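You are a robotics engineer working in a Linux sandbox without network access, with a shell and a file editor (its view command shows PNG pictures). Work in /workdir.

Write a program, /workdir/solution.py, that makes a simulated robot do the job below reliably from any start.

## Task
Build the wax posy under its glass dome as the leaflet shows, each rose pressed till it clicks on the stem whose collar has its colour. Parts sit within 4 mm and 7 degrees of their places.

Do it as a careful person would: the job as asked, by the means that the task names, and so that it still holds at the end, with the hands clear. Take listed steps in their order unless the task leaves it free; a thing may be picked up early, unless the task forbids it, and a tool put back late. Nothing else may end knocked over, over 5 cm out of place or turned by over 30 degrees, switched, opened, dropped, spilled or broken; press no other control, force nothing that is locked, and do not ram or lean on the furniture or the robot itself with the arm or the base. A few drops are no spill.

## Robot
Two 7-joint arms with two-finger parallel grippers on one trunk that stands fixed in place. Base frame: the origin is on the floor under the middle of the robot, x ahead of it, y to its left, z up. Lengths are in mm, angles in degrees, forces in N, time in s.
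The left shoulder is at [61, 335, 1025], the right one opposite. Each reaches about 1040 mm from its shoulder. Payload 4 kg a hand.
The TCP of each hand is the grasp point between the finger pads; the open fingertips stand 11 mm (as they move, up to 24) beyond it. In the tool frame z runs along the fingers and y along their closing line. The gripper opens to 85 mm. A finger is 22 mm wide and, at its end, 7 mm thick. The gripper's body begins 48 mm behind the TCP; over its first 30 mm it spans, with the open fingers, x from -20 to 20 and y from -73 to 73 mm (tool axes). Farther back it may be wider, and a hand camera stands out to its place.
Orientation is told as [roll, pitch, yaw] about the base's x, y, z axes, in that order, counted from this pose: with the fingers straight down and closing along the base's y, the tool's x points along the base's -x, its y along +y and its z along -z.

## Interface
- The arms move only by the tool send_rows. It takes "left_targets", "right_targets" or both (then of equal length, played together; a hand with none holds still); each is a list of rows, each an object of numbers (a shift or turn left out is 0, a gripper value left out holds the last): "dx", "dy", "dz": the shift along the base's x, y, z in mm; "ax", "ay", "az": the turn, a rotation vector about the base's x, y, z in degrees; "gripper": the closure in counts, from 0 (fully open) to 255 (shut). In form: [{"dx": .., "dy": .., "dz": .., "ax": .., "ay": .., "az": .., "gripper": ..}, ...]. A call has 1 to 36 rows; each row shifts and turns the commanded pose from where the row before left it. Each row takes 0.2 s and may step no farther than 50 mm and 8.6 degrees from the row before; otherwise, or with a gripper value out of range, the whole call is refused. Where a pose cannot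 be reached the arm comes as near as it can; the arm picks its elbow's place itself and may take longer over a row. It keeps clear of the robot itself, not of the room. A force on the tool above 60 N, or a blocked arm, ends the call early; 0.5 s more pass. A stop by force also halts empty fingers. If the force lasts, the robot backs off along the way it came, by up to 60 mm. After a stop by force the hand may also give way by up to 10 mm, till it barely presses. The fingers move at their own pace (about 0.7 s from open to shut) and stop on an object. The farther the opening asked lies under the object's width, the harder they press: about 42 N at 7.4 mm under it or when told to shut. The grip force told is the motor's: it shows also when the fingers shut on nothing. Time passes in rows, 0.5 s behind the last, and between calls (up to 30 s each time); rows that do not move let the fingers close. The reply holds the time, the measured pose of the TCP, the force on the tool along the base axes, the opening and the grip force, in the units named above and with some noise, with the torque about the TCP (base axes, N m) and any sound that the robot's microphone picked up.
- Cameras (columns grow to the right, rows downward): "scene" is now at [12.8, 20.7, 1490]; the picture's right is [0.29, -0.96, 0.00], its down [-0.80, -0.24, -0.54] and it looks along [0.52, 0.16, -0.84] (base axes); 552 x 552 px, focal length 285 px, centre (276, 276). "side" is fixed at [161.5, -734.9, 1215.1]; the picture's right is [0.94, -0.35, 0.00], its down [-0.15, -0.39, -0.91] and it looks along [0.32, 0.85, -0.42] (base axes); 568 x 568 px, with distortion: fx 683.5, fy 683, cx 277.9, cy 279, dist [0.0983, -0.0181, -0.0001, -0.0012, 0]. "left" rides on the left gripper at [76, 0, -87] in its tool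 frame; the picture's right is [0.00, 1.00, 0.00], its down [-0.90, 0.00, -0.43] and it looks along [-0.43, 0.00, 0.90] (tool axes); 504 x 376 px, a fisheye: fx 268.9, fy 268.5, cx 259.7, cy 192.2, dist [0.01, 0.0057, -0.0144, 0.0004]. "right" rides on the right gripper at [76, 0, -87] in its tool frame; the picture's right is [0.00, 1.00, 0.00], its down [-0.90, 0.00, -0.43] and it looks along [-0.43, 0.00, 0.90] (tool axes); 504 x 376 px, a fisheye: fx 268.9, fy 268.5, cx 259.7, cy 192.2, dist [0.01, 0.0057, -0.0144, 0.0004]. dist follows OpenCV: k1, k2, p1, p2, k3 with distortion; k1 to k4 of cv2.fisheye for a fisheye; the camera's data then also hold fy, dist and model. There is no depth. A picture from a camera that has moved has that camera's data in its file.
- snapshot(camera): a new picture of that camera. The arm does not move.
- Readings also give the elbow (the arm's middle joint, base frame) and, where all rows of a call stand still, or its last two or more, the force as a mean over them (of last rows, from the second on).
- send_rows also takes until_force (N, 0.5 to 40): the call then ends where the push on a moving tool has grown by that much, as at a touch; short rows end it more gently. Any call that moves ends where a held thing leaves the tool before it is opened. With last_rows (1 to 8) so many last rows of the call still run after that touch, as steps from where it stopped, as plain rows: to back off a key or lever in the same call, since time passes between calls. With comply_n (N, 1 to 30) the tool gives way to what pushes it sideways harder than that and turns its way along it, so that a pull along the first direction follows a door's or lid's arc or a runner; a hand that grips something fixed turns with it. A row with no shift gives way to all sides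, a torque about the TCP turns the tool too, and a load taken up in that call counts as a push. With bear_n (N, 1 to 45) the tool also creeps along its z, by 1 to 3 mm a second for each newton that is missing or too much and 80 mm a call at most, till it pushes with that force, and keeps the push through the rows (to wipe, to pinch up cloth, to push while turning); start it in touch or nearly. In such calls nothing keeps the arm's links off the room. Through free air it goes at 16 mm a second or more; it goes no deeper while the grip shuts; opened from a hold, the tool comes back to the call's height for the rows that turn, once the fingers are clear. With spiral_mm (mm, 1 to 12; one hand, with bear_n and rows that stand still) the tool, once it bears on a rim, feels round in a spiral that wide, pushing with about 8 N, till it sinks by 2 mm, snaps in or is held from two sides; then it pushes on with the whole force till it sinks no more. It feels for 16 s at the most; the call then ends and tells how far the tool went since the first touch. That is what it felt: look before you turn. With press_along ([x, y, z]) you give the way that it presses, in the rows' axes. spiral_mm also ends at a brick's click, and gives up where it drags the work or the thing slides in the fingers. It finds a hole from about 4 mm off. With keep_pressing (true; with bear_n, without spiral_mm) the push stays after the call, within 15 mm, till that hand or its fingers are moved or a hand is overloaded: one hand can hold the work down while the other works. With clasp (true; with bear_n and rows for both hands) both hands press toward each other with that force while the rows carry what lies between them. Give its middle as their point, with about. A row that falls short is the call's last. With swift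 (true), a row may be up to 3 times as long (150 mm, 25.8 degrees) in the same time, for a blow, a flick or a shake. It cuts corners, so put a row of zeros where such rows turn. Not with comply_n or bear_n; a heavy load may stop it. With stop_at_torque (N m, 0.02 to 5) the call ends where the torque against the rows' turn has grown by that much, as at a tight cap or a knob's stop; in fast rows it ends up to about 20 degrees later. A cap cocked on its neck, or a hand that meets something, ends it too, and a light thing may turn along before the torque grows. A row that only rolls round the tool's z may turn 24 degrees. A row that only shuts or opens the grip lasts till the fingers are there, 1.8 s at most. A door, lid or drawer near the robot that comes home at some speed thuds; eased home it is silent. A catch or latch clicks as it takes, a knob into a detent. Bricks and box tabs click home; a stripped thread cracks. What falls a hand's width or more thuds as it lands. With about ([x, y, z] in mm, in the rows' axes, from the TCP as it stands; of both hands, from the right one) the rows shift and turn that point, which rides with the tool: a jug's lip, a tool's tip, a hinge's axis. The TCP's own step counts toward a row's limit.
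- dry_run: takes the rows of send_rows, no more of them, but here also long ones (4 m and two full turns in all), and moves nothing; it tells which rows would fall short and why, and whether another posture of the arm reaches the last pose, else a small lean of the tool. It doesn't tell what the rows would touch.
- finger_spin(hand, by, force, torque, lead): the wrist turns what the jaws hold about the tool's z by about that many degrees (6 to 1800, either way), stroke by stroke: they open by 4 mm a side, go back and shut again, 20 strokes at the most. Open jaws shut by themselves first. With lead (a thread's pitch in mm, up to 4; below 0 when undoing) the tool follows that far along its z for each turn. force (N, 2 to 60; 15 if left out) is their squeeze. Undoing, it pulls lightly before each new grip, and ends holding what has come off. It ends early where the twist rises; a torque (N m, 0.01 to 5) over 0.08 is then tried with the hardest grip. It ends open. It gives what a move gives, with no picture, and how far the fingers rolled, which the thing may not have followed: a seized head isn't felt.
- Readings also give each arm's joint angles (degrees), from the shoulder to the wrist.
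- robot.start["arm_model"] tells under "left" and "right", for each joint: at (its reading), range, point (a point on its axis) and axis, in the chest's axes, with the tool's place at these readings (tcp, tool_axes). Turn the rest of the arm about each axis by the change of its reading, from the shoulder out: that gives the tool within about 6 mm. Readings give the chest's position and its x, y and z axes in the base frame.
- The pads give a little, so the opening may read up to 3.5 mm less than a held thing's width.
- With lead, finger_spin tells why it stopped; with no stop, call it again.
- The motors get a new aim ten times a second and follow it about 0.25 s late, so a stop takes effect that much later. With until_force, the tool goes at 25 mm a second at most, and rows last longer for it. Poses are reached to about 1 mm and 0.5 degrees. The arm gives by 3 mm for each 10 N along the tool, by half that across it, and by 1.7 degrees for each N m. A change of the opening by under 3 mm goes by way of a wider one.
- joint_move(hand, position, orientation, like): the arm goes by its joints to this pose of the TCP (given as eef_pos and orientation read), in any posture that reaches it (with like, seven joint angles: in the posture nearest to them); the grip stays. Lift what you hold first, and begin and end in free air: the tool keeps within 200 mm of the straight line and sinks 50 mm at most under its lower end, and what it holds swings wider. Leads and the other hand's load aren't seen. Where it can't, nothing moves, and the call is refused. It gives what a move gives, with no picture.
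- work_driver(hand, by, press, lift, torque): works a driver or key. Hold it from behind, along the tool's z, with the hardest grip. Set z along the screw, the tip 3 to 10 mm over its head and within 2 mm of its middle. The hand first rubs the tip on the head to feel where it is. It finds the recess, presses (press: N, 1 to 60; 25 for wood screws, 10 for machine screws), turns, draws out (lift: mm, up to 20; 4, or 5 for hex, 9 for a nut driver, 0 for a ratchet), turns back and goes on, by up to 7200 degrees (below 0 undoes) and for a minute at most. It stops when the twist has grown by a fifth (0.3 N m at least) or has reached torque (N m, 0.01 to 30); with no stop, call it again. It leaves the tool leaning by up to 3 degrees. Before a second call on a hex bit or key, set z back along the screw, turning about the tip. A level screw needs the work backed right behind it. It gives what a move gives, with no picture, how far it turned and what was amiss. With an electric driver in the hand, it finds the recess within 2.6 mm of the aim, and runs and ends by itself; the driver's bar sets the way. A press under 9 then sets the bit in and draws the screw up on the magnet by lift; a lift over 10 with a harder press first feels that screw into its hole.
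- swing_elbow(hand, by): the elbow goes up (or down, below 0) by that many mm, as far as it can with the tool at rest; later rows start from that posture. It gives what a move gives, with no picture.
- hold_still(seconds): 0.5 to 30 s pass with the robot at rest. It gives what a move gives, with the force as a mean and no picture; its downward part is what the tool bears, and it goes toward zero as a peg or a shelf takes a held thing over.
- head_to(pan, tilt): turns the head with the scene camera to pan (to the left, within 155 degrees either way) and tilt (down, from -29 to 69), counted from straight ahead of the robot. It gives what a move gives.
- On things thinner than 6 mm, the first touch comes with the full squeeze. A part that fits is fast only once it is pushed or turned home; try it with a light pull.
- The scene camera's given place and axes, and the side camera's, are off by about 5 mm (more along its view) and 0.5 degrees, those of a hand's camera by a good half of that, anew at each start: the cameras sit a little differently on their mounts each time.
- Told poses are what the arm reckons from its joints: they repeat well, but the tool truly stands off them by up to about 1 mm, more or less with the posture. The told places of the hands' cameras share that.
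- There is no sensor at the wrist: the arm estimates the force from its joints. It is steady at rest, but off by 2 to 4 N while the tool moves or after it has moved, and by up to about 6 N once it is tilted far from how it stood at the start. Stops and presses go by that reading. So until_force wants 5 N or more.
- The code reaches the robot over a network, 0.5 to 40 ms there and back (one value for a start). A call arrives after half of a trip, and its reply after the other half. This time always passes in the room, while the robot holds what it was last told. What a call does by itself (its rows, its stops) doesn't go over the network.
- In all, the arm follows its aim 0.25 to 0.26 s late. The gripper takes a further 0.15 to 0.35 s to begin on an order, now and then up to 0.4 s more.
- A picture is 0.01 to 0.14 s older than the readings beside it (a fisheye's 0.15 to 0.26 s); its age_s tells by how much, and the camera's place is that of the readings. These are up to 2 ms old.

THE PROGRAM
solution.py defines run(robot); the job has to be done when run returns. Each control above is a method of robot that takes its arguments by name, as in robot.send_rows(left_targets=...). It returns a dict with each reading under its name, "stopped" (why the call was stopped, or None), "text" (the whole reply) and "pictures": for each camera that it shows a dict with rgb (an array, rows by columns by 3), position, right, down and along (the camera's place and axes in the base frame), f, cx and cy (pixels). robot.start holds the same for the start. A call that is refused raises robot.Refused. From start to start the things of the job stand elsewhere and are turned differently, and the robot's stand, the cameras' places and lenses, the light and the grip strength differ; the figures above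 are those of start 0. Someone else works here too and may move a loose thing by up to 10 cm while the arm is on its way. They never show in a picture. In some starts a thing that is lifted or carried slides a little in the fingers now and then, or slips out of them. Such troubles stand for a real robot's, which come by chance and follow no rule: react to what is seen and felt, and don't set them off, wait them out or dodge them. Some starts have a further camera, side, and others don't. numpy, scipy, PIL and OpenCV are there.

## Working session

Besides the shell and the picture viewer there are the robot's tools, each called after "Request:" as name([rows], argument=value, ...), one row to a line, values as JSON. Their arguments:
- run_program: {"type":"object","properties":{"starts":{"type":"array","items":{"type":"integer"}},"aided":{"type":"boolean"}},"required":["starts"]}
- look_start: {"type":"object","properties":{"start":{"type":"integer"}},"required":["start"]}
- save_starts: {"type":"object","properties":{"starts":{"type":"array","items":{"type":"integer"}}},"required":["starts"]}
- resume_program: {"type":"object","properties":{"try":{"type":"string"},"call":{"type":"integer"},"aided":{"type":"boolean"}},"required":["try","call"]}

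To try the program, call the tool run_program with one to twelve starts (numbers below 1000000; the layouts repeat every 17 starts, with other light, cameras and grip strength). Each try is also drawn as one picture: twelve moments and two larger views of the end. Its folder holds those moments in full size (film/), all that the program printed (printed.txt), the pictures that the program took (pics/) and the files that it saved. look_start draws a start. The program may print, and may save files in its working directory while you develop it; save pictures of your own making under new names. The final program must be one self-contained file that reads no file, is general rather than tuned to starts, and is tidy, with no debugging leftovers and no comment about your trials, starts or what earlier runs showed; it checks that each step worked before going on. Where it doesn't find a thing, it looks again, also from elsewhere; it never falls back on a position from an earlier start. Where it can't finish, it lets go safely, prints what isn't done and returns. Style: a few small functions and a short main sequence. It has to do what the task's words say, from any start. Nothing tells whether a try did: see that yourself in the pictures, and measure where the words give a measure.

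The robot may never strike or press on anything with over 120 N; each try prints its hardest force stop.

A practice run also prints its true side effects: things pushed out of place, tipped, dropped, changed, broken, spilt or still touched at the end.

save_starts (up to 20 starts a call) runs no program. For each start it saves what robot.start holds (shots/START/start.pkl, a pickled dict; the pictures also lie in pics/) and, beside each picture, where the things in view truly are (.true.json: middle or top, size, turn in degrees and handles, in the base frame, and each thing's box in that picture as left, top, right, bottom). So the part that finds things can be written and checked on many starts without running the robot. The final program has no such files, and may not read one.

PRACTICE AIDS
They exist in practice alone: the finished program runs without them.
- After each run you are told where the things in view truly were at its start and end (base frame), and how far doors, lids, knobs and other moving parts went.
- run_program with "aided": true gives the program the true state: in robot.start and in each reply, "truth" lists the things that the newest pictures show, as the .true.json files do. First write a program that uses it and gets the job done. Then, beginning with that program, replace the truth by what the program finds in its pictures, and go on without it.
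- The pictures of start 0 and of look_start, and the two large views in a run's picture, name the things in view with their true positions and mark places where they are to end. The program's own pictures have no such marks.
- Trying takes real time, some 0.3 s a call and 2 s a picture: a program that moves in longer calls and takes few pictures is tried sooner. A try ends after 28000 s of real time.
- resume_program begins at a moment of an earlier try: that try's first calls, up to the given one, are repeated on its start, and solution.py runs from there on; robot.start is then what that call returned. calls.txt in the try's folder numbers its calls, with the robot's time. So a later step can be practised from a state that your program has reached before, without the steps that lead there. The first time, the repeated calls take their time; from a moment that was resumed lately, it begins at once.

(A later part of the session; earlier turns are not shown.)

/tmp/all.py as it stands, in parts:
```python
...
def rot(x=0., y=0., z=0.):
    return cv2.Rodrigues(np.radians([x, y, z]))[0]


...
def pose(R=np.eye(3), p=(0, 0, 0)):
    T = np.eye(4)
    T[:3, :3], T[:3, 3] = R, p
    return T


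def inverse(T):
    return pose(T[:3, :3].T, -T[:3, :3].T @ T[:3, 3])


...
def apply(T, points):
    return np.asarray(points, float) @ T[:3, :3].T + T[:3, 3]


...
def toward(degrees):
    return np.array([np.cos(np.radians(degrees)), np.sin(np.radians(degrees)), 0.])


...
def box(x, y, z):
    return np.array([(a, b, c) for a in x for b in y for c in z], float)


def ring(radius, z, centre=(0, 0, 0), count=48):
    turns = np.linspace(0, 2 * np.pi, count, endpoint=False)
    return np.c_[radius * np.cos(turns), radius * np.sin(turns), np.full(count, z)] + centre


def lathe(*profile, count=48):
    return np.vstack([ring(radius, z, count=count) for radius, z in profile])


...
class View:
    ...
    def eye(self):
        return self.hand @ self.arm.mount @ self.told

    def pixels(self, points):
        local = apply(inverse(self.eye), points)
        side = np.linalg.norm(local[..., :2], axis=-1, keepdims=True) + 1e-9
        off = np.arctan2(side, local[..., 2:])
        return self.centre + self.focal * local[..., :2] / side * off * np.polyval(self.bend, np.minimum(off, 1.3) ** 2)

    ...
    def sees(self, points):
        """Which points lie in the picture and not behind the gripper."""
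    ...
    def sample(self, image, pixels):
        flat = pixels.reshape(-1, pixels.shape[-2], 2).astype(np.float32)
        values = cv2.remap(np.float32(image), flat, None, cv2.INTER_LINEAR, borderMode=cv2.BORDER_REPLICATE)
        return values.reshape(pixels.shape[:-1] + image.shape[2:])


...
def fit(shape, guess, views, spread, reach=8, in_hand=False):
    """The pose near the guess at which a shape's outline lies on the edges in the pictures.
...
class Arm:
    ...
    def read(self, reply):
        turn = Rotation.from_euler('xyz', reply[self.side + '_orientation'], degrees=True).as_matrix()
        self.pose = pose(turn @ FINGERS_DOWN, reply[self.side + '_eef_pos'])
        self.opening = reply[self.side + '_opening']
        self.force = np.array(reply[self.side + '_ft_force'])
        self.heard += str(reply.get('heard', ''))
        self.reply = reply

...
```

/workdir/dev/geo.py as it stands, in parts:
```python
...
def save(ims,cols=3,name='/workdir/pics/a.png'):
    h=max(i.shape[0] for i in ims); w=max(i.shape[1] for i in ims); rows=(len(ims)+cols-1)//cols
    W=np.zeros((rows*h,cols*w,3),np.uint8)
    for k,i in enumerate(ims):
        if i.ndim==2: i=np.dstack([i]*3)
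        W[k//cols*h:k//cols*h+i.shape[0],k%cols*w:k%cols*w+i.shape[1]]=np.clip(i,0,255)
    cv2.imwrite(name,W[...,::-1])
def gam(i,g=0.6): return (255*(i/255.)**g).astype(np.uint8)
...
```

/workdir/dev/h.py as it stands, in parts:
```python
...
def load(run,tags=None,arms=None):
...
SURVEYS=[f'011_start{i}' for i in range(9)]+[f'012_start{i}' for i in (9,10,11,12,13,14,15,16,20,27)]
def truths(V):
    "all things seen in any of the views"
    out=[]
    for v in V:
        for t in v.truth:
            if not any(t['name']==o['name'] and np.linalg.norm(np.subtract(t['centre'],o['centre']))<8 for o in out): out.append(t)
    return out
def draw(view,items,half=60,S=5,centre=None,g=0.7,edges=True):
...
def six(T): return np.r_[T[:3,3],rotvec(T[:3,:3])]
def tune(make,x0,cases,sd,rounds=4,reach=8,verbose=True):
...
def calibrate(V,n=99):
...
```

```bash
cd /workdir; cat > /tmp/a.py <<'E'
exec(open('/workdir/dev/h.py').read())
BASE=[('walnut',lathe((71.7,0),(71.7,7),(63.5,16.5),(52,27),count=96))]
R=[];S=[]
for r in SURVEYS:
    V=load(r); TT=truths(V)
    b=[t for t in TT if 'walnut' in t['name']][0]; G=pose(p=b['centre'][:2]+[740])
    Z={s:fit(BASE,G,[v for v in V if v.arm.side==s][1:],[5,5,5,0,0,0])[0][2,3]-740 for s in ('left','right')}
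    calibrate(V)
    for s in ('left','right'):
        W=[v for v in V if v.arm.side==s][1:]; A=W[0].arm
        R.append(np.r_[Z[s],six(inverse(W[0].told)@A.mount@W[0].told),six(A.mount)])
        if r in SURVEYS[:4]:
            print(r,s,[ (fit(BASE,G,[w],[5,5,5,0,0,0])[0][:3,3]-G[:3,3]).round(1).tolist() for w in W])
R=np.array(R); print(R.mean(0)); print(R.std(0)); print(R[::2].mean(0)); print(R[1::2].mean(0)); print(W[0].told)
E
time python /tmp/a.py
```

```text
011_start0 left [[-0.8, 0.5, 1.6], [-0.6, 0.4, 1.4], [-0.3, 0.0, 0.6], [-0.5, -0.2, 1.1]]
011_start0 right [[3.4, 0.2, 2.7], [2.6, 0.1, 3.0], [2.7, -0.4, 3.5], [2.9, -0.7, 3.8], [2.8, -1.0, 3.6], [2.7, -0.7, 3.5]]
011_start1 left [[-0.6, -0.5, 1.7], [-0.2, -0.8, 1.4], [-0.1, -0.9, 0.9], [-0.8, -1.1, 1.1]]
011_start1 right [[2.1, 1.4, 2.9], [0.4, 2.1, 2.9], [-0.4, 1.1, 2.5], [0.3, 0.6, 2.0], [-0.3, 0.1, 1.9], [-1.2, 0.8, 1.0]]
011_start2 left [[-1.9, -0.8, 1.7], [-1.1, -0.8, 1.3], [-0.8, -1.7, 1.2], [-1.4, -2.0, 2.4]]
011_start2 right [[1.9, 0.0, 2.6], [1.0, 0.5, 3.2], [0.7, 0.3, 3.7], [1.2, -0.4, 3.1], [1.4, -0.1, 3.1], [0.9, 0.6, 2.5]]
011_start3 left [[1.3, 1.5, 2.4], [2.0, 0.7, 2.7], [2.9, 1.2, 2.5], [3.0, 1.7, 0.8]]
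011_start3 right [[1.4, 0.3, 4.0], [-0.9, 1.2, 4.1], [-0.3, 1.1, 4.8], [1.7, 0.9, 5.8], [2.5, 1.5, 5.2], [1.4, 1.8, 4.1]]
[ 2.13  0.62  0.31  0.08 -0.14  0.12  0.08 -0.52  0.8  -0.24 -0.14 -0.14  0.03]
[2.39 1.69 1.73 2.65 0.2  0.19 0.28 2.   1.67 2.45 0.2  0.2  0.28]
[ 2.37  0.44  0.19  0.24 -0.05  0.14  0.11 -0.35  0.64  0.07 -0.17 -0.05  0.04]
[ 1.9   0.81  0.43 -0.08 -0.22  0.09  0.05 -0.68  0.97 -0.55 -0.11 -0.22  0.01]
[[  0.    -0.9   -0.43  76.23]
 [  1.     0.     0.    -0.27]
 [  0.    -0.43   0.9  -85.1 ]
 [  0.     0.     0.     1.  ]]
real	0m19.800s
user	0m18.901s
sys	0m0.146s
```

```bash
cd /workdir; cat > /tmp/a.py <<'E'
exec(open('/workdir/dev/h.py').read())
# height of the table from the texture of its surface, and of the rose rest's top
def ortho(v,c,z,half=60,res=0.7):
    g=np.arange(-half,half,res); P=np.stack(np.broadcast_arrays(c[0]+g[:,None],c[1]+g[None],z+0*g[None]),-1)
    return v.sample(v.rgb,v.pixels(P)),v.sees(P)
for r in SURVEYS[:10]:
    V=load(r); calibrate(V); TT=truths(V); W=[v for v in V if v.arm.side=='right'][1:]
    print(r,(W[0].told[:3,3]).round(1),(W[0].arm.mount@W[0].told)[:3,3].round(1),end=' ')
    t=[t for t in TT if 'rose rest' in t['name']][0]; sz=t['size']; print(sz,t.get('foot_top_z'),end=' ')
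    make=lambda x:[('wood',box([-x[0],x[0]],[-x[1],x[1]],[0,x[2]]))]
    G=pose(rot(z=t['yaw']),t['centre'][:2]+[740]); T,q=fit(make([sz[0]/2,sz[1]/2,10]),G,W,[3,3,3,0,0,3]); print(six(inverse(G)@T),round(q,2),end=' ')
    t=[t for t in TT if 'tall stem' in t['name']][0]; G=pose(p=t['centre'][:2]+[750])
    T,q=fit([('green',lathe((2.4,90),(2.4,97))),('white',lathe((5,79),(5,89))),('green',lathe((2.4,20),(2.4,78)))],G,W,[3,3,3,1,1,0],reach=4); print(apply(T,[0,0,97])-apply(G,[0,0,97]),round(q,2),t['foot_top_z'])
E
time python /tmp/a.py
```

```text
011_start0 [ 76.2  -0.1 -85.5] [ 76.3   0.2 -82.9] [110.0, 110.0, 18.0] [740.0, 758.0] [ 0.9   2.34 -2.04 -0.   -0.    0.22] 0.69 [ 1.23 -0.78  3.33] 0.58 [750.0, 847.0]
011_start1 [ 76.2   0.2 -85.5] [ 76.5   0.8 -86.2] [110.0, 110.0, 18.0] [740.0, 758.0] [-1.27 -0.79 -1.95 -0.    0.   -0.17] 0.63 [-1.74  0.6   0.28] 0.5 [750.0, 847.0]
011_start2 [ 76.5   0.3 -85.4] [ 73.9   0.2 -85.4] [110.0, 110.0, 18.0] [740.0, 758.0] [-0.3   1.66 -2.87 -0.    0.    0.11] 0.73 [ 0.86 -0.29  1.51] 0.57 [750.0, 847.0]
011_start3 [ 76.2   0.1 -85.3] [ 74.4   1.3 -86.5] [110.0, 110.0, 18.0] [740.0, 758.0] [-0.38  2.3  -2.48  0.    0.    0.49] 0.69 [2.07 0.   1.24] 0.61 [750.0, 847.0]
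011_start4 [ 76.5  -0.1 -85.3] [ 73.2   0.6 -84.3] [110.0, 110.0, 18.0] [740.0, 758.0] [-0.49  0.75 -2.85  0.    0.    0.14] 0.81 [ 0.58  0.23 -0.92] 0.6 [750.0, 847.0]
011_start5 [ 76.   -0.2 -85.8] [ 77.4   1.9 -87.7] [110.0, 110.0, 18.0] [740.0, 758.0] [ 0.43  2.03 -1.98 -0.   -0.    0.15] 0.82 [1.22 0.14 0.65] 0.56 [750.0, 847.0]
011_start6 [ 76.6   0.2 -85.5] [ 77.2  -0.7 -90.3] [110.0, 110.0, 18.0] [740.0, 758.0] [-0.04 -1.23 -1.7  -0.    0.    0.21] 0.85 [-1.16  0.39  2.35] 0.58 [750.0, 847.0]
011_start7 [ 76.2   0.1 -85.7] [ 73.6   2.1 -86.6] [110.0, 110.0, 18.0] [740.0, 758.0] [ 1.12  0.27 -1.98 -0.    0.    0.17] 0.76 [ 1.46 -1.22 -0.68] 0.62 [750.0, 847.0]
011_start8 [ 76.3   0.  -85.5] [ 79.1   2.9 -87. ] [110.0, 110.0, 18.0] [740.0, 758.0] [ 0.31  0.58 -2.51 -0.    0.    0.31] 0.8 [ 1.21  0.22 -0.98] 0.69 [750.0, 847.0]
012_start9 [ 76.3   0.1 -85.2] [ 73.7   0.2 -83.2] [110.0, 110.0, 18.0] [740.0, 758.0] [-0.48 -1.26 -1.81  0.    0.   -0.31] 0.66 [-2.33 -0.32  0.11] 0.66 [750.0, 847.0]
real	0m10.480s
user	0m10.002s
sys	0m0.111s
```

```bash
cd /workdir; cat > /tmp/a.py <<'E'
exec(open('/workdir/dev/h.py').read())
def make(x):
    R,t,rs,rl,hs,hl,bs,bp,lw,lt,zs,zp,zl=x
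    S=[('green',lathe((R,0),(R,t),count=72)),('green',lathe((8,5),(8,32),count=24)),('hole',ring(bp,zp,count=24))]
    for a in (0,120,240):
        Q=pose(rot(z=a+60))
        S+=[('green',lathe((6,5),(6,hs),count=24)+rs*toward(a)),('hole',ring(bs,zs,rs*toward(a),24)),
            ('green',apply(Q,box([rl-5,rl+5],[-9.5,9.5],[5,hl]))),('hole',apply(Q,box([rl-lt,rl+lt],[-lw,lw],[zl])))]
    return S
V=load('005_start1'); V4=load('004_start1',['fing']); calibrate(V4); V[0].arm.mount=V4[0].arm.mount
t=[t for t in truths(V) if 'holder' in t['name']][0]; print(t); G=pose(rot(z=t['yaw']+90),t['centre'][:2]+[740])
cases=[dict(views=[v],guess=G,spread=[3,3,3,0,0,3]) for v in V if v.tag=='holder']
x=tune(make,[46,4,29,32,16,17,2.9,2.9,6.8,2.5,15.5,31.5,16],cases,[.01,1,1,1,1,1,1,1,1,1,2,2,2],rounds=4)
for c in cases: print(six(inverse(G)@c['T']),round(c['q'],2))
save([draw(c['views'][0],[(make(x),c['T'])],half=78,S=4,g=0.5) for c in cases[:6]],3)
E
time python /tmp/a.py
```

```text
Traceback (most recent call last):
  File "/tmp/a.py", line 11, in <module>
    t=[t for t in truths(V) if 'holder' in t['name']][0]; print(t); G=pose(rot(z=t['yaw']+90),t['centre'][:2]+[740])
      ~~~~~~~~~~~~~~~~~~~~~~~~~~~~~~~~~~~~~~~~~~~~~~~^^^
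IndexError: list index out of range

real	0m1.221s
user	0m1.099s
sys	0m0.099s
```

View /workdir/pics/a.png

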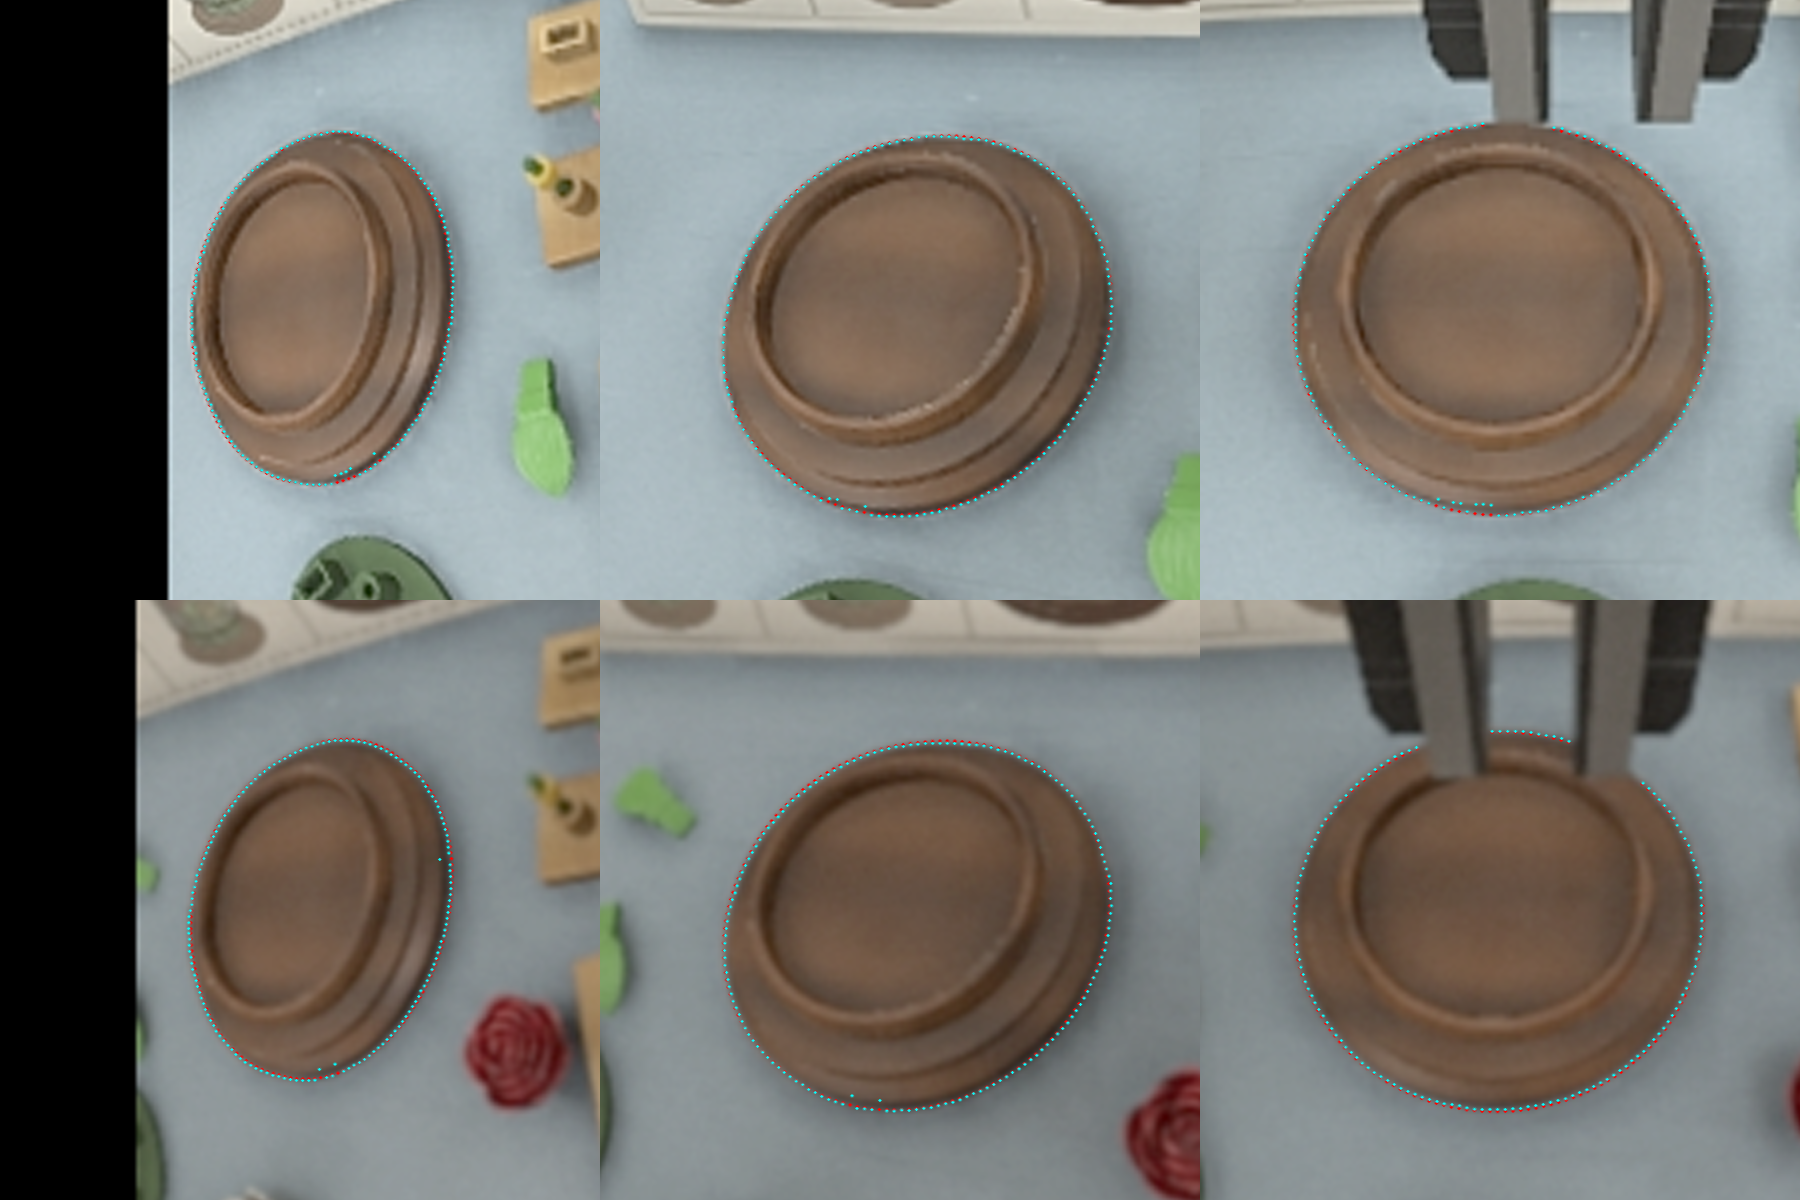

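```bash
cd /workdir; sed -i "s/^t=\[t for t in truths.*/G=pose(rot(z=164+90),[309,73,740])/" /tmp/a.py; time python /tmp/a.py
```

```text
x [46.0, 4.2, 29.13, 32.07, 16.0, 16.82, 2.6, 2.78, 7.04, 2.94, 16.99, 30.85, 16.21] mad 0.358 q 0.71
x [46.0, 4.28, 29.1, 32.1, 16.0, 16.81, 2.53, 2.49, 7.2, 3.26, 17.43, 29.57, 16.73] mad 0.256 q 0.87
x [46.0, 4.2, 29.09, 32.09, 16.0, 16.76, 2.52, 2.51, 7.26, 3.36, 17.45, 29.41, 16.75] mad 0.207 q 0.95
x [46.0, 4.18, 29.09, 32.09, 16.0, 16.76, 2.5, 2.52, 7.28, 3.4, 17.46, 29.38, 16.76] mad 0.191 q 0.95
sd [0.01 0.38 0.07 0.04 1.   0.37 0.04 0.06 0.05 0.03 0.35 0.38 0.34]
[ 0.43 -0.71 -0.38 -0.   -0.    0.57] 0.91
[ 0.1  -0.48 -0.37  0.   -0.    0.51] 0.94
[ 0.12 -0.15 -0.26  0.   -0.    0.79] 0.95
[ 0.58  0.09 -0.59  0.   -0.    0.41] 0.91
[ 0.87 -0.21 -0.46 -0.   -0.    0.43] 0.98
[ 0.77 -0.02 -0.63  0.   -0.    0.53] 0.94
[ 0.21 -0.08  0.05  0.    0.    0.41] 0.99
[ 0.44 -0.23  0.27  0.   -0.    0.37] 0.98
[ 0.49 -0.32  0.08  0.   -0.    0.38] 0.96
real	0m5.309s
user	0m5.080s
sys	0m0.150s
```

View /workdir/pics/a.png

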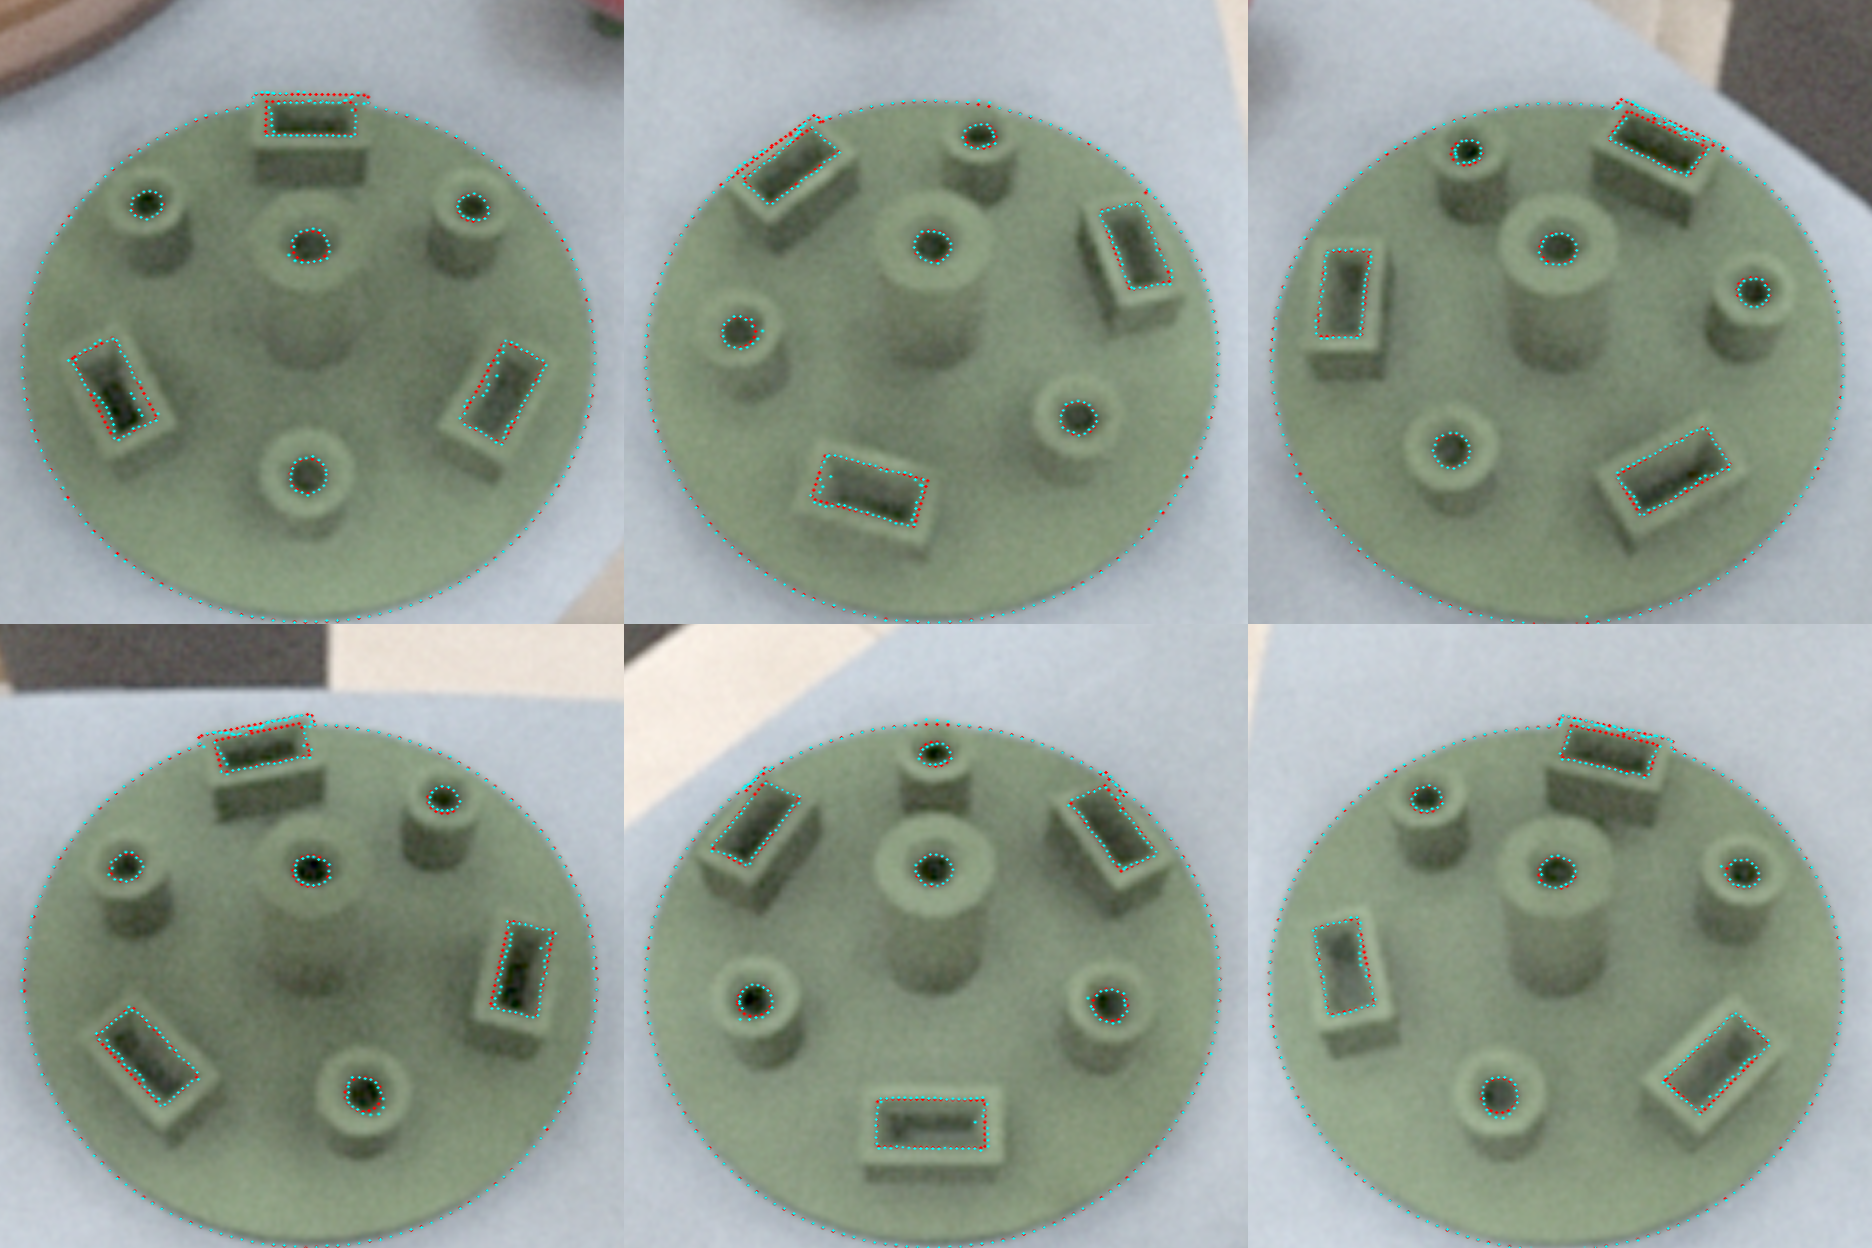

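```bash
cd /workdir; cat > /tmp/a.py <<'E'
exec(open('/workdir/dev/h.py').read())
def make(x):
    R,t,rs,rl,hs,hl,bs,bp,lw,lt,zs,zp,zl=x
    S=[('green',lathe((R,0),(R,t),count=72)),('green',lathe((8,5),(8,32),count=24)),('hole',ring(bp,zp,count=24))]
    for a in (0,120,240):
        Q=pose(rot(z=a+60))
        S+=[('green',lathe((6,5),(6,hs),count=24)+rs*toward(a)),('hole',ring(bs,zs,rs*toward(a),24)),
            ('green',apply(Q,box([rl-5,rl+5],[-9.5,9.5],[5,hl]))),('hole',apply(Q,box([rl-lt,rl+lt],[-lw,lw],[zl])))]
    return S
x=[46.0, 4.18, 29, 32, 20, 17, 2.5, 2.5, 7.28, 3.4, 17.46, 29.38, 16.76]
ims=[]
for r,tags in (('008_start52',('placed','leafover')),('008_start18',('placed','leafover')),('010_start52',('stemover',))):
    V=load(r); print(calibrate(V))
    for v in V:
        if v.tag in tags:
            t=[t for t in truths(V) if 'holder' in t['name']][0]; G=pose(rot(z=t['yaw']+90),t['centre'][:2]+[758])
            T,q=fit(make(x),G,[v],[2,2,2,0,0,2],reach=5); print(r,v.tag,t['centre'],t['yaw'],six(inverse(G)@T),round(q,2))
            ims.append(draw(v,[(make(x),T)],half=125,S=2.5,g=0.55))
save(ims[:6],3)
E
time python /tmp/a.py
```

```text
{'left': np.float64(0.8129496402877698)}
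008_start52 placed [450.0, 49.0, 774.0] 150.0 [-0.35  0.18  1.09 -0.    0.    0.36] 0.87
008_start52 leafover [450.0, 49.0, 774.0] 150.0 [ 0.4   0.68  2.    0.   -0.   -0.02] 0.61
{'left': np.float64(0.6548358473824313)}
008_start18 placed [450.0, 50.0, 774.0] 150.0 [ 1.04  0.61  1.08 -0.    0.    0.66] 0.93
008_start18 leafover [450.0, 50.0, 774.0] 150.0 [ 2.19  0.25  1.54  0.   -0.    0.26] 0.69
{'right': np.float64(0.901749663526245), 'left': np.float64(0.9581478183437222)}
010_start52 stemover [450.0, 49.0, 774.0] 150.0 [ 0.33 -0.48  0.59  0.    0.    0.49] 0.77
010_start52 stemover [450.0, 49.0, 774.0] 150.0 [-0.62 -0.62  0.38 -0.   -0.    0.3 ] 0.74
010_start52 stemover [450.0, 49.0, 774.0] 150.0 [-0.53 -0.78  0.32 -0.   -0.    0.2 ] 0.73
010_start52 stemover [450.0, 49.0, 774.0] 150.0 [ 0.11 -0.6  -0.1  -0.   -0.   -0.82] 0.79
real	0m3.225s
user	0m3.183s
sys	0m0.168s
```

View /workdir/pics/a.png

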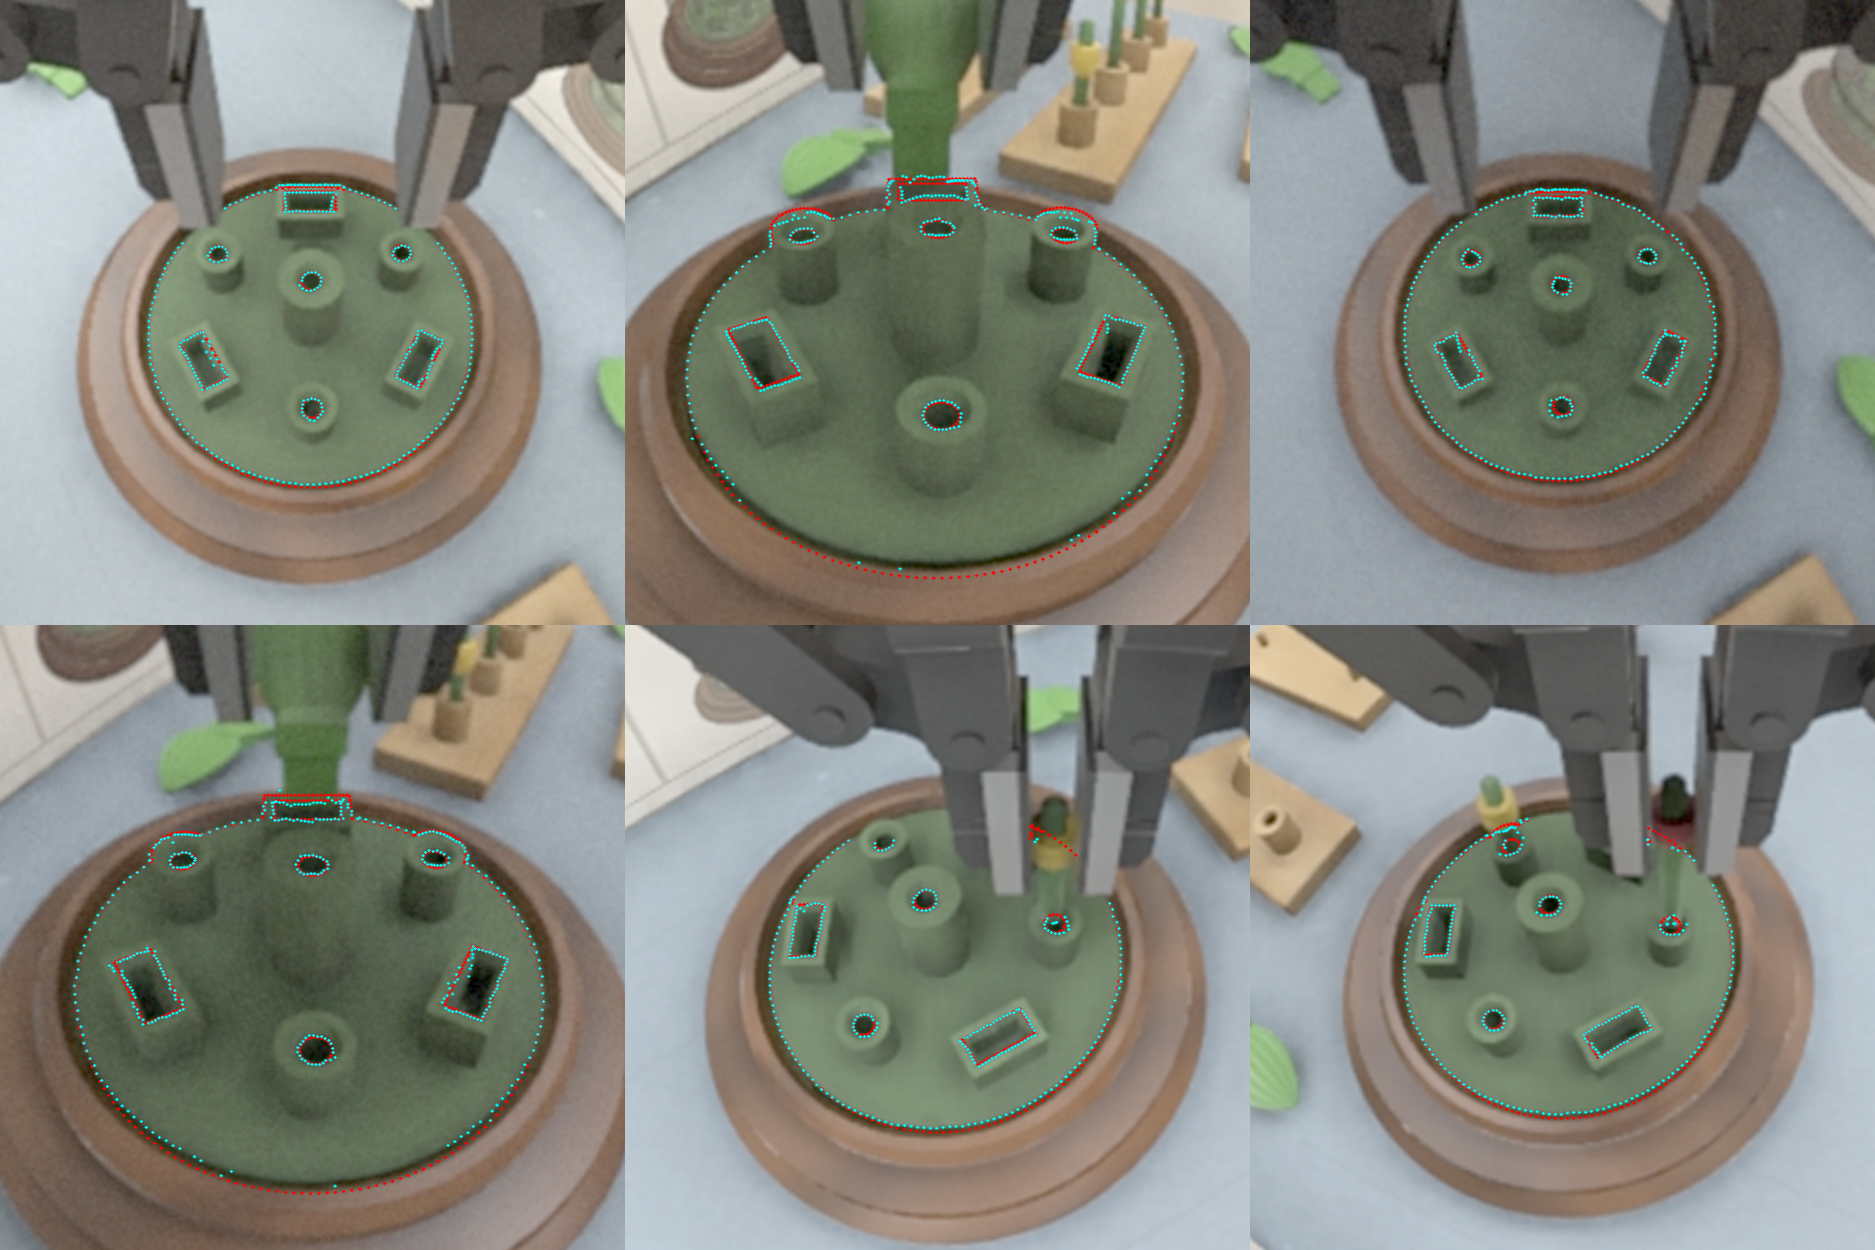

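```bash
cd /workdir; cat > /tmp/a.py <<'E'
exec(open('/workdir/dev/h.py').read())
def make(x):
    R,t,rs,rl,hs,hl,bs,bp,lw,lt,zs,zp,zl,ro,ow,ot,R2=x
    def f(view):
        S=[('green',lathe((R,0),(R,t),count=72) if view.tag=='holder' else ring(R2,t,count=72)),('green',lathe((8,5),(8,32),count=24)),('hole',ring(bp,zp,count=24))]
        for a in (0,120,240):
            Q=pose(rot(z=a+60))
            S+=[('green',lathe((ro,5),(ro,hs),count=24)+rs*toward(a)),('hole',ring(bs,zs,rs*toward(a),24)),
                ('green',apply(Q,box([rl-ot,rl+ot],[-ow,ow],[5,hl]))),('hole',apply(Q,box([rl-lt,rl+lt],[-lw,lw],[zl])))]
        return S
    return f
V=load('005_start1',['holder']); V4=load('004_start1',['fing']); calibrate(V4); V[0].arm.mount=V4[0].arm.mount
G=pose(rot(z=164+90),[309,73,740])
cases=[dict(views=[v],guess=G,spread=[3,3,3,0,0,3]) for v in V]
for r in ('008_start52','008_start18','008_start1','008_start35','008_start69','008_start86','010_start52','010_start1'):
    V=load(r,['placed','leafover','leafpre','leafdone','stemover','stemdone']); calibrate(V)
    for v in V:
        if v.tag in ('placed','leafover','stemover') and v.i<6:
            t=[t for t in truths(V) if 'holder' in t['name']][0]; G=pose(rot(z=t['yaw']+90),t['centre'][:2]+[758])
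            cases.append(dict(views=[v],guess=G,spread=[2,2,2,0,0,2]))
x=tune(make,[46.0, 4.18, 29, 32, 18, 17, 2.5, 2.5, 7.28, 3.4, 17.46, 29.38, 16.76,6,9.5,5,46],cases,[.01,1,.2,.2,1,1,1,1,1,1,2,2,2,.5,.5,.5,.5],rounds=4,reach=5)
for c in cases[9:]: print(c['views'][0].run,c['views'][0].tag,six(inverse(c['guess'])@c['T']),round(c['q'],2))
ims=[]
for r,ii in (('006_start1',(4,5,6,7,8,12)),('008_start18',(1,2,3,4))):
    V=load(r)
    for i in ii:
        v=V[i]; m=v.masks['leaf'].copy(); 
        d=cv2.distanceTransform(m,cv2.DIST_L2,3); y,u=np.unravel_index(d.argmax(),d.shape)
        ims.append(cv2.warpAffine(gam(v.rgb,.7),np.array([[-3.3,0,u*3.3+190],[0,-3.3,y*3.3+170]]),(380,420),flags=cv2.INTER_CUBIC))
save(ims,5)
E
time python /tmp/a.py
```

```text
x [46.0, 4.84, 29.14, 32.1, 18.56, 16.76, 2.58, 2.55, 7.34, 3.43, 17.87, 29.84, 17.03, 6.29, 9.54, 5.66, 46.03] mad 0.237 q 0.91
x [46.0, 5.01, 29.17, 32.13, 18.89, 16.62, 2.6, 2.57, 7.37, 3.44, 17.96, 29.93, 17.05, 6.37, 9.54, 5.86, 46.01] mad 0.211 q 0.92
x [46.0, 4.96, 29.15, 32.14, 19.08, 16.58, 2.6, 2.56, 7.38, 3.46, 17.9, 29.86, 16.97, 6.34, 9.55, 5.88, 45.99] mad 0.205 q 0.92
x [46.0, 4.95, 29.15, 32.14, 19.22, 16.58, 2.6, 2.56, 7.4, 3.47, 17.88, 29.84, 16.95, 6.32, 9.55, 5.88, 45.99] mad 0.201 q 0.92
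sd [0.01 0.24 0.04 0.03 0.29 0.32 0.02 0.04 0.03 0.02 0.24 0.24 0.24 0.14 0.11 0.19 0.05]
008_start52 placed [-0.52  0.17  0.27 -0.    0.    0.38] 0.96
008_start52 leafover [ 0.64  1.12  1.21 -0.   -0.    0.12] 0.8
008_start18 placed [1.1  0.59 0.53 0.   0.   0.47] 0.96
008_start18 leafover [ 2.35  0.61  0.93 -0.   -0.    0.18] 0.86
008_start1 placed [-0.14 -0.17 -0.34 -0.    0.   -0.31] 0.94
008_start1 leafover [ 0.69  0.6   0.32  0.   -0.   -0.47] 0.97
008_start35 placed [-0.9   0.29  0.58  0.    0.   -0.34] 0.98
008_start35 leafover [-1.14  1.05  1.22 -0.   -0.   -0.59] 0.8
008_start69 placed [-0.1  -0.37 -1.   -0.   -0.    0.3 ] 0.97
008_start69 leafover [ 1.79  0.96 -0.24 -0.    0.    0.17] 0.9
008_start86 placed [-0.7   0.13  0.31 -0.    0.    0.68] 0.94
008_start86 leafover [-0.54  1.64  0.76  0.   -0.    0.65] 0.9
010_start52 placed [-0.41 -0.13  0.1  -0.    0.    0.35] 0.96
010_start52 stemover [ 0.43 -0.27  0.15 -0.   -0.    0.34] 0.91
010_start52 stemover [-0.29 -0.85 -0.31 -0.   -0.    0.2 ] 0.88
010_start1 placed [ 0.43  0.59  0.15 -0.    0.   -0.28] 0.93
010_start1 stemover [ 0.38 -0.26 -0.02 -0.   -0.   -0.16] 0.91
010_start1 stemover [ 0.2  -0.99 -0.33 -0.   -0.   -0.92] 0.86
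real	0m15.873s
user	0m15.636s
sys	0m0.280s
```

View /workdir/pics/a.png

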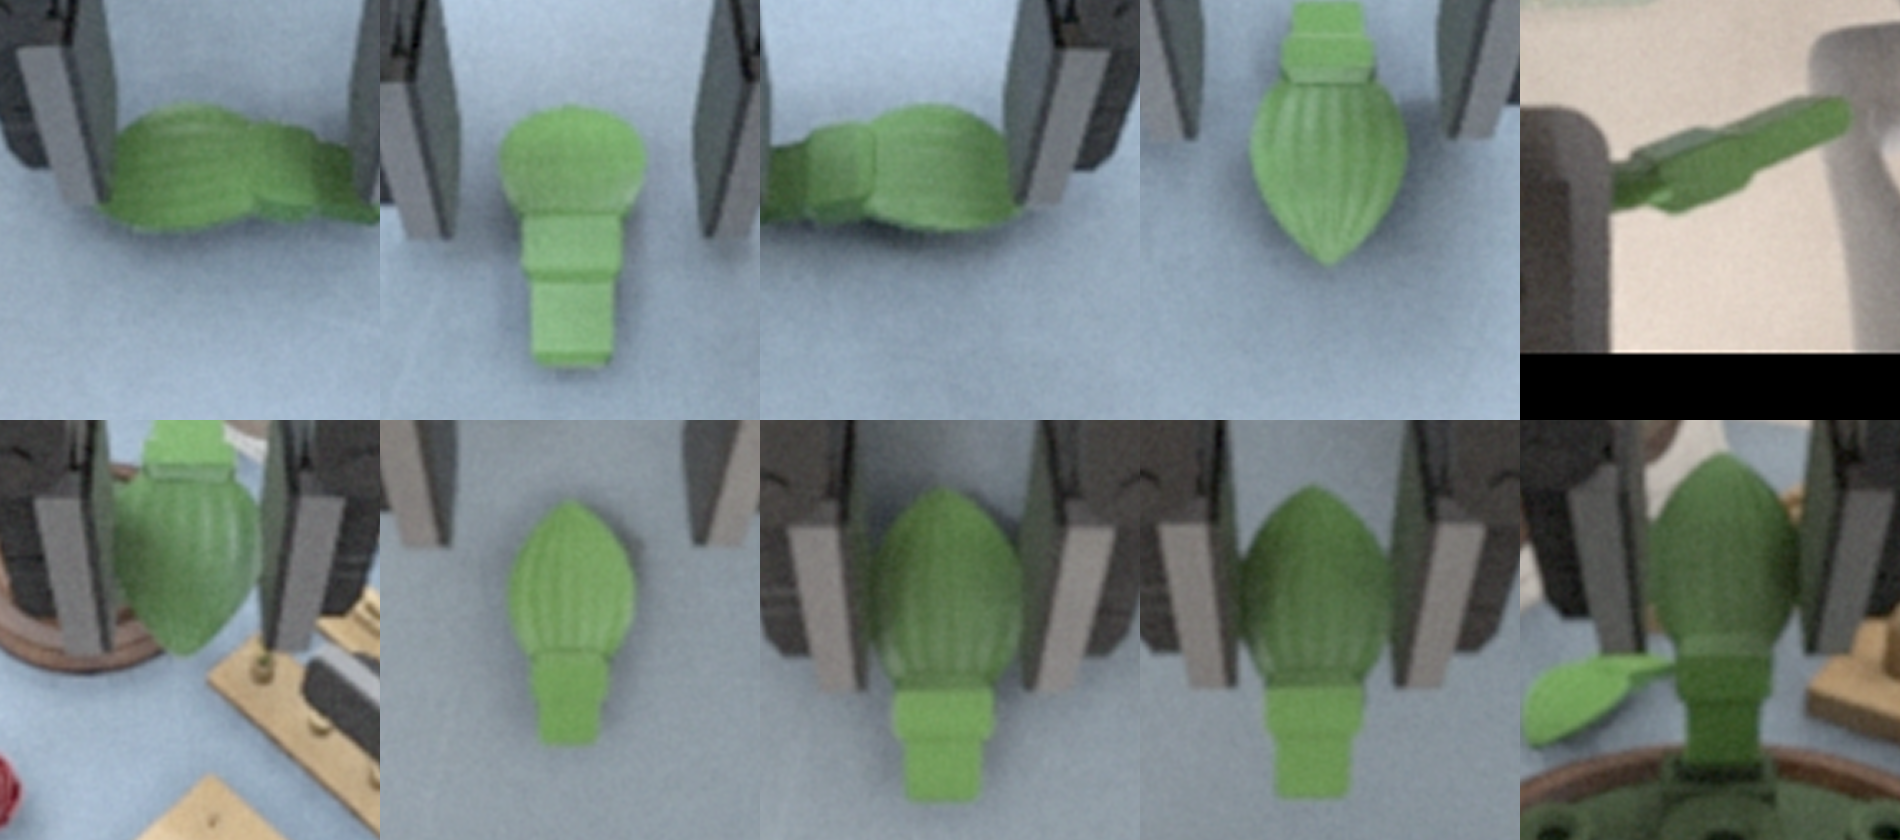

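```bash
cd /workdir; cat > /tmp/leaf.py <<'E'
exec(open('/workdir/dev/h.py').read())
ZS=np.array([22,26,30,34,38,41.5,44.5])
def make(x):
    tw,tt,nz,nw,nt,nz2,ty,tz=x[:8]; hw=x[8:15]; ye=x[15:22]; ym=x[22:29]
    blade=np.vstack([np.c_[hw,ye,ZS],np.c_[-hw,ye,ZS],np.c_[0*hw,ym,ZS],[0,ty,tz]])
    return [('green',box([-tw,tw],[-tt,tt],[0,13])),('green',box([-nw,nw],[-nt,nt],[nz,nz2])),('green',blade)]
X0=np.r_[6,2,12,7.5,3.5,22,15.5,47, 7.5,10,11.3,11.4,9.8,7,3.6, 1.5,2.5,4,6,8.5,11,13.5, -1,-0.5,0.5,2.5,5.5,8.5,12]
def leaf_pose(t):
    R=rot(z=t['yaw'])@rot(x=-t['tilt']); return pose(R,np.array(t['centre'],float)-R@[0,6,24])
cases=[]
V=load('006_start1'); calibrate(V[3:8]); V4=load('004_start1',['fing']); calibrate(V4); V[8].arm.mount=V4[0].arm.mount
G=leaf_pose(dict(centre=[417,215,743.2],yaw=20,tilt=73))
cases.append(dict(views=V[4:8],guess=G,spread=[2,2,2,1,1,1]))
for r in ('008_start52','008_start18','008_start1','008_start35','008_start69','008_start86'):
    V=load(r,['placed','leafover','leafpre','leafdone','leafheld']); calibrate(V)
    cases.append(dict(views=V[1:3],guess=G,spread=[2,2,2,1,1,1]))
for r in SURVEYS[::2]:
    V=load(r); calibrate(V); TT=truths(V)
    for v in V: v.masks={'green':v.masks['green']}; v.log=None
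    for t in TT:
        if 'wax leaf' in t['name'] and t['tilt'] in (72,73,74):
            G=leaf_pose(t); s='left' if t['centre'][1]>100 else 'right'
            W=[v for v in V if v.arm.side==s and v.tag=='survey' and v.sees(np.array([t['centre']]))[0] and np.linalg.norm(v.eye[:3,3]-t['centre'])<450]
            if len(W)>1: cases.append(dict(views=W,guess=G,spread=[2,2,2,1,1,1]))
print(len(cases))
x=tune(make,X0,cases,[.3,.3,1,.5,.5,1,2,2]+[1.5]*21,rounds=6,reach=5)
for c in cases[:12]: print(six(inverse(c['guess'])@c['T']),round(c['q'],2))
print(np.mean([six(inverse(c['guess'])@c['T']) for c in cases],0),np.std([six(inverse(c['guess'])@c['T']) for c in cases],0))
save([draw(v,[(make(x),c['T'])],half=62,S=4,g=0.7) for c in (cases[0],cases[1],cases[2]) for v in c['views']],4)
E
time python /tmp/leaf.py
```

```text
30
x [6.01, 2.17, 12.31, 7.55, 3.02, 22.61, 14.98, 47.14, 8.07, 10.27, 11.51, 11.82, 10.72, 8.32, 4.71, -0.36, 0.41, 1.83, 4.11, 6.28, 8.78, 12.09, -1.0, -0.5, 0.5, 2.5, 5.5, 8.5, 12.0] mad 0.503 q 0.7
x [6.02, 2.18, 12.42, 7.59, 2.74, 22.96, 14.75, 47.3, 8.21, 10.25, 11.54, 11.85, 10.89, 8.69, 5.35, -0.78, -0.06, 1.17, 3.23, 5.57, 7.92, 11.39, -1.0, -0.5, 0.5, 2.5, 5.5, 8.5, 12.0] mad 0.329 q 0.81
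x [6.03, 2.18, 12.56, 7.6, 2.65, 22.87, 14.79, 47.42, 8.29, 10.19, 11.55, 11.84, 10.94, 8.78, 5.56, -0.84, -0.24, 1.09, 2.91, 5.35, 7.72, 11.14, -1.0, -0.5, 0.5, 2.5, 5.5, 8.5, 12.0] mad 0.303 q 0.82
x [6.03, 2.17, 12.61, 7.6, 2.61, 22.85, 14.78, 47.46, 8.4, 10.19, 11.56, 11.84, 10.96, 8.81, 5.61, -0.73, -0.26, 1.12, 2.77, 5.29, 7.67, 11.1, -0.99, -0.5, 0.5, 2.5, 5.5, 8.5, 12.0] mad 0.302 q 0.83
x [6.02, 2.15, 12.65, 7.57, 2.63, 22.44, 14.84, 47.41, 8.39, 10.15, 11.53, 11.81, 10.92, 8.76, 5.55, -0.65, -0.29, 1.12, 2.82, 5.25, 7.79, 11.17, -0.97, -0.5, 0.5, 2.5, 5.5, 8.5, 12.0] mad 0.298 q 0.82
x [6.01, 2.14, 12.7, 7.56, 2.66, 22.26, 14.87, 47.39, 8.38, 10.14, 11.51, 11.79, 10.9, 8.74, 5.52, -0.61, -0.29, 1.11, 2.85, 5.23, 7.85, 11.21, -0.98, -0.5, 0.5, 2.5, 5.5, 8.5, 12.0] mad 0.297 q 0.82
sd [0.05 0.13 0.2  0.06 0.18 0.73 0.41 0.21 0.21 0.16 0.12 0.11 0.12 0.15 0.23 0.38 0.39 0.38 0.42 0.4  0.4  0.42 1.5  1.5  1.5  1.5  1.5  1.5  1.5 ]
[-0.41  0.31  0.58  0.31 -0.1  -0.41] 0.82
[-0.22  0.2   0.14 -0.05  0.46 -0.06] 0.76
[ 0.54  0.31  0.71  0.    0.3  -0.  ] 0.71
[-0.56  0.42  0.12 -0.11  0.45 -0.09] 0.73
[ 0.16  0.37  1.13 -0.03 -0.05  0.02] 0.71
[-0.21  1.46 -0.52 -0.04  0.11  0.1 ] 0.76
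[ 0.01  0.17  0.46 -0.27  0.25 -0.23] 0.75
[ 1.74  0.69 -0.66  0.05  0.3  -0.04] 0.76
[-0.95 -0.06 -2.11  0.06 -0.41  0.05] 0.75
[-0.06  0.05  1.13  0.23 -0.22  0.02] 0.92
[ 0.8  -0.41 -0.57 -0.13 -0.22  0.1 ] 0.83
[ 1.32  0.64  0.54  0.12 -0.06  0.02] 0.91
[ 0.33  0.56  0.1   0.09 -0.01 -0.01] [0.7  0.55 0.72 0.15 0.24 0.1 ]
real	0m25.858s
user	0m26.295s
sys	0m0.274s
```

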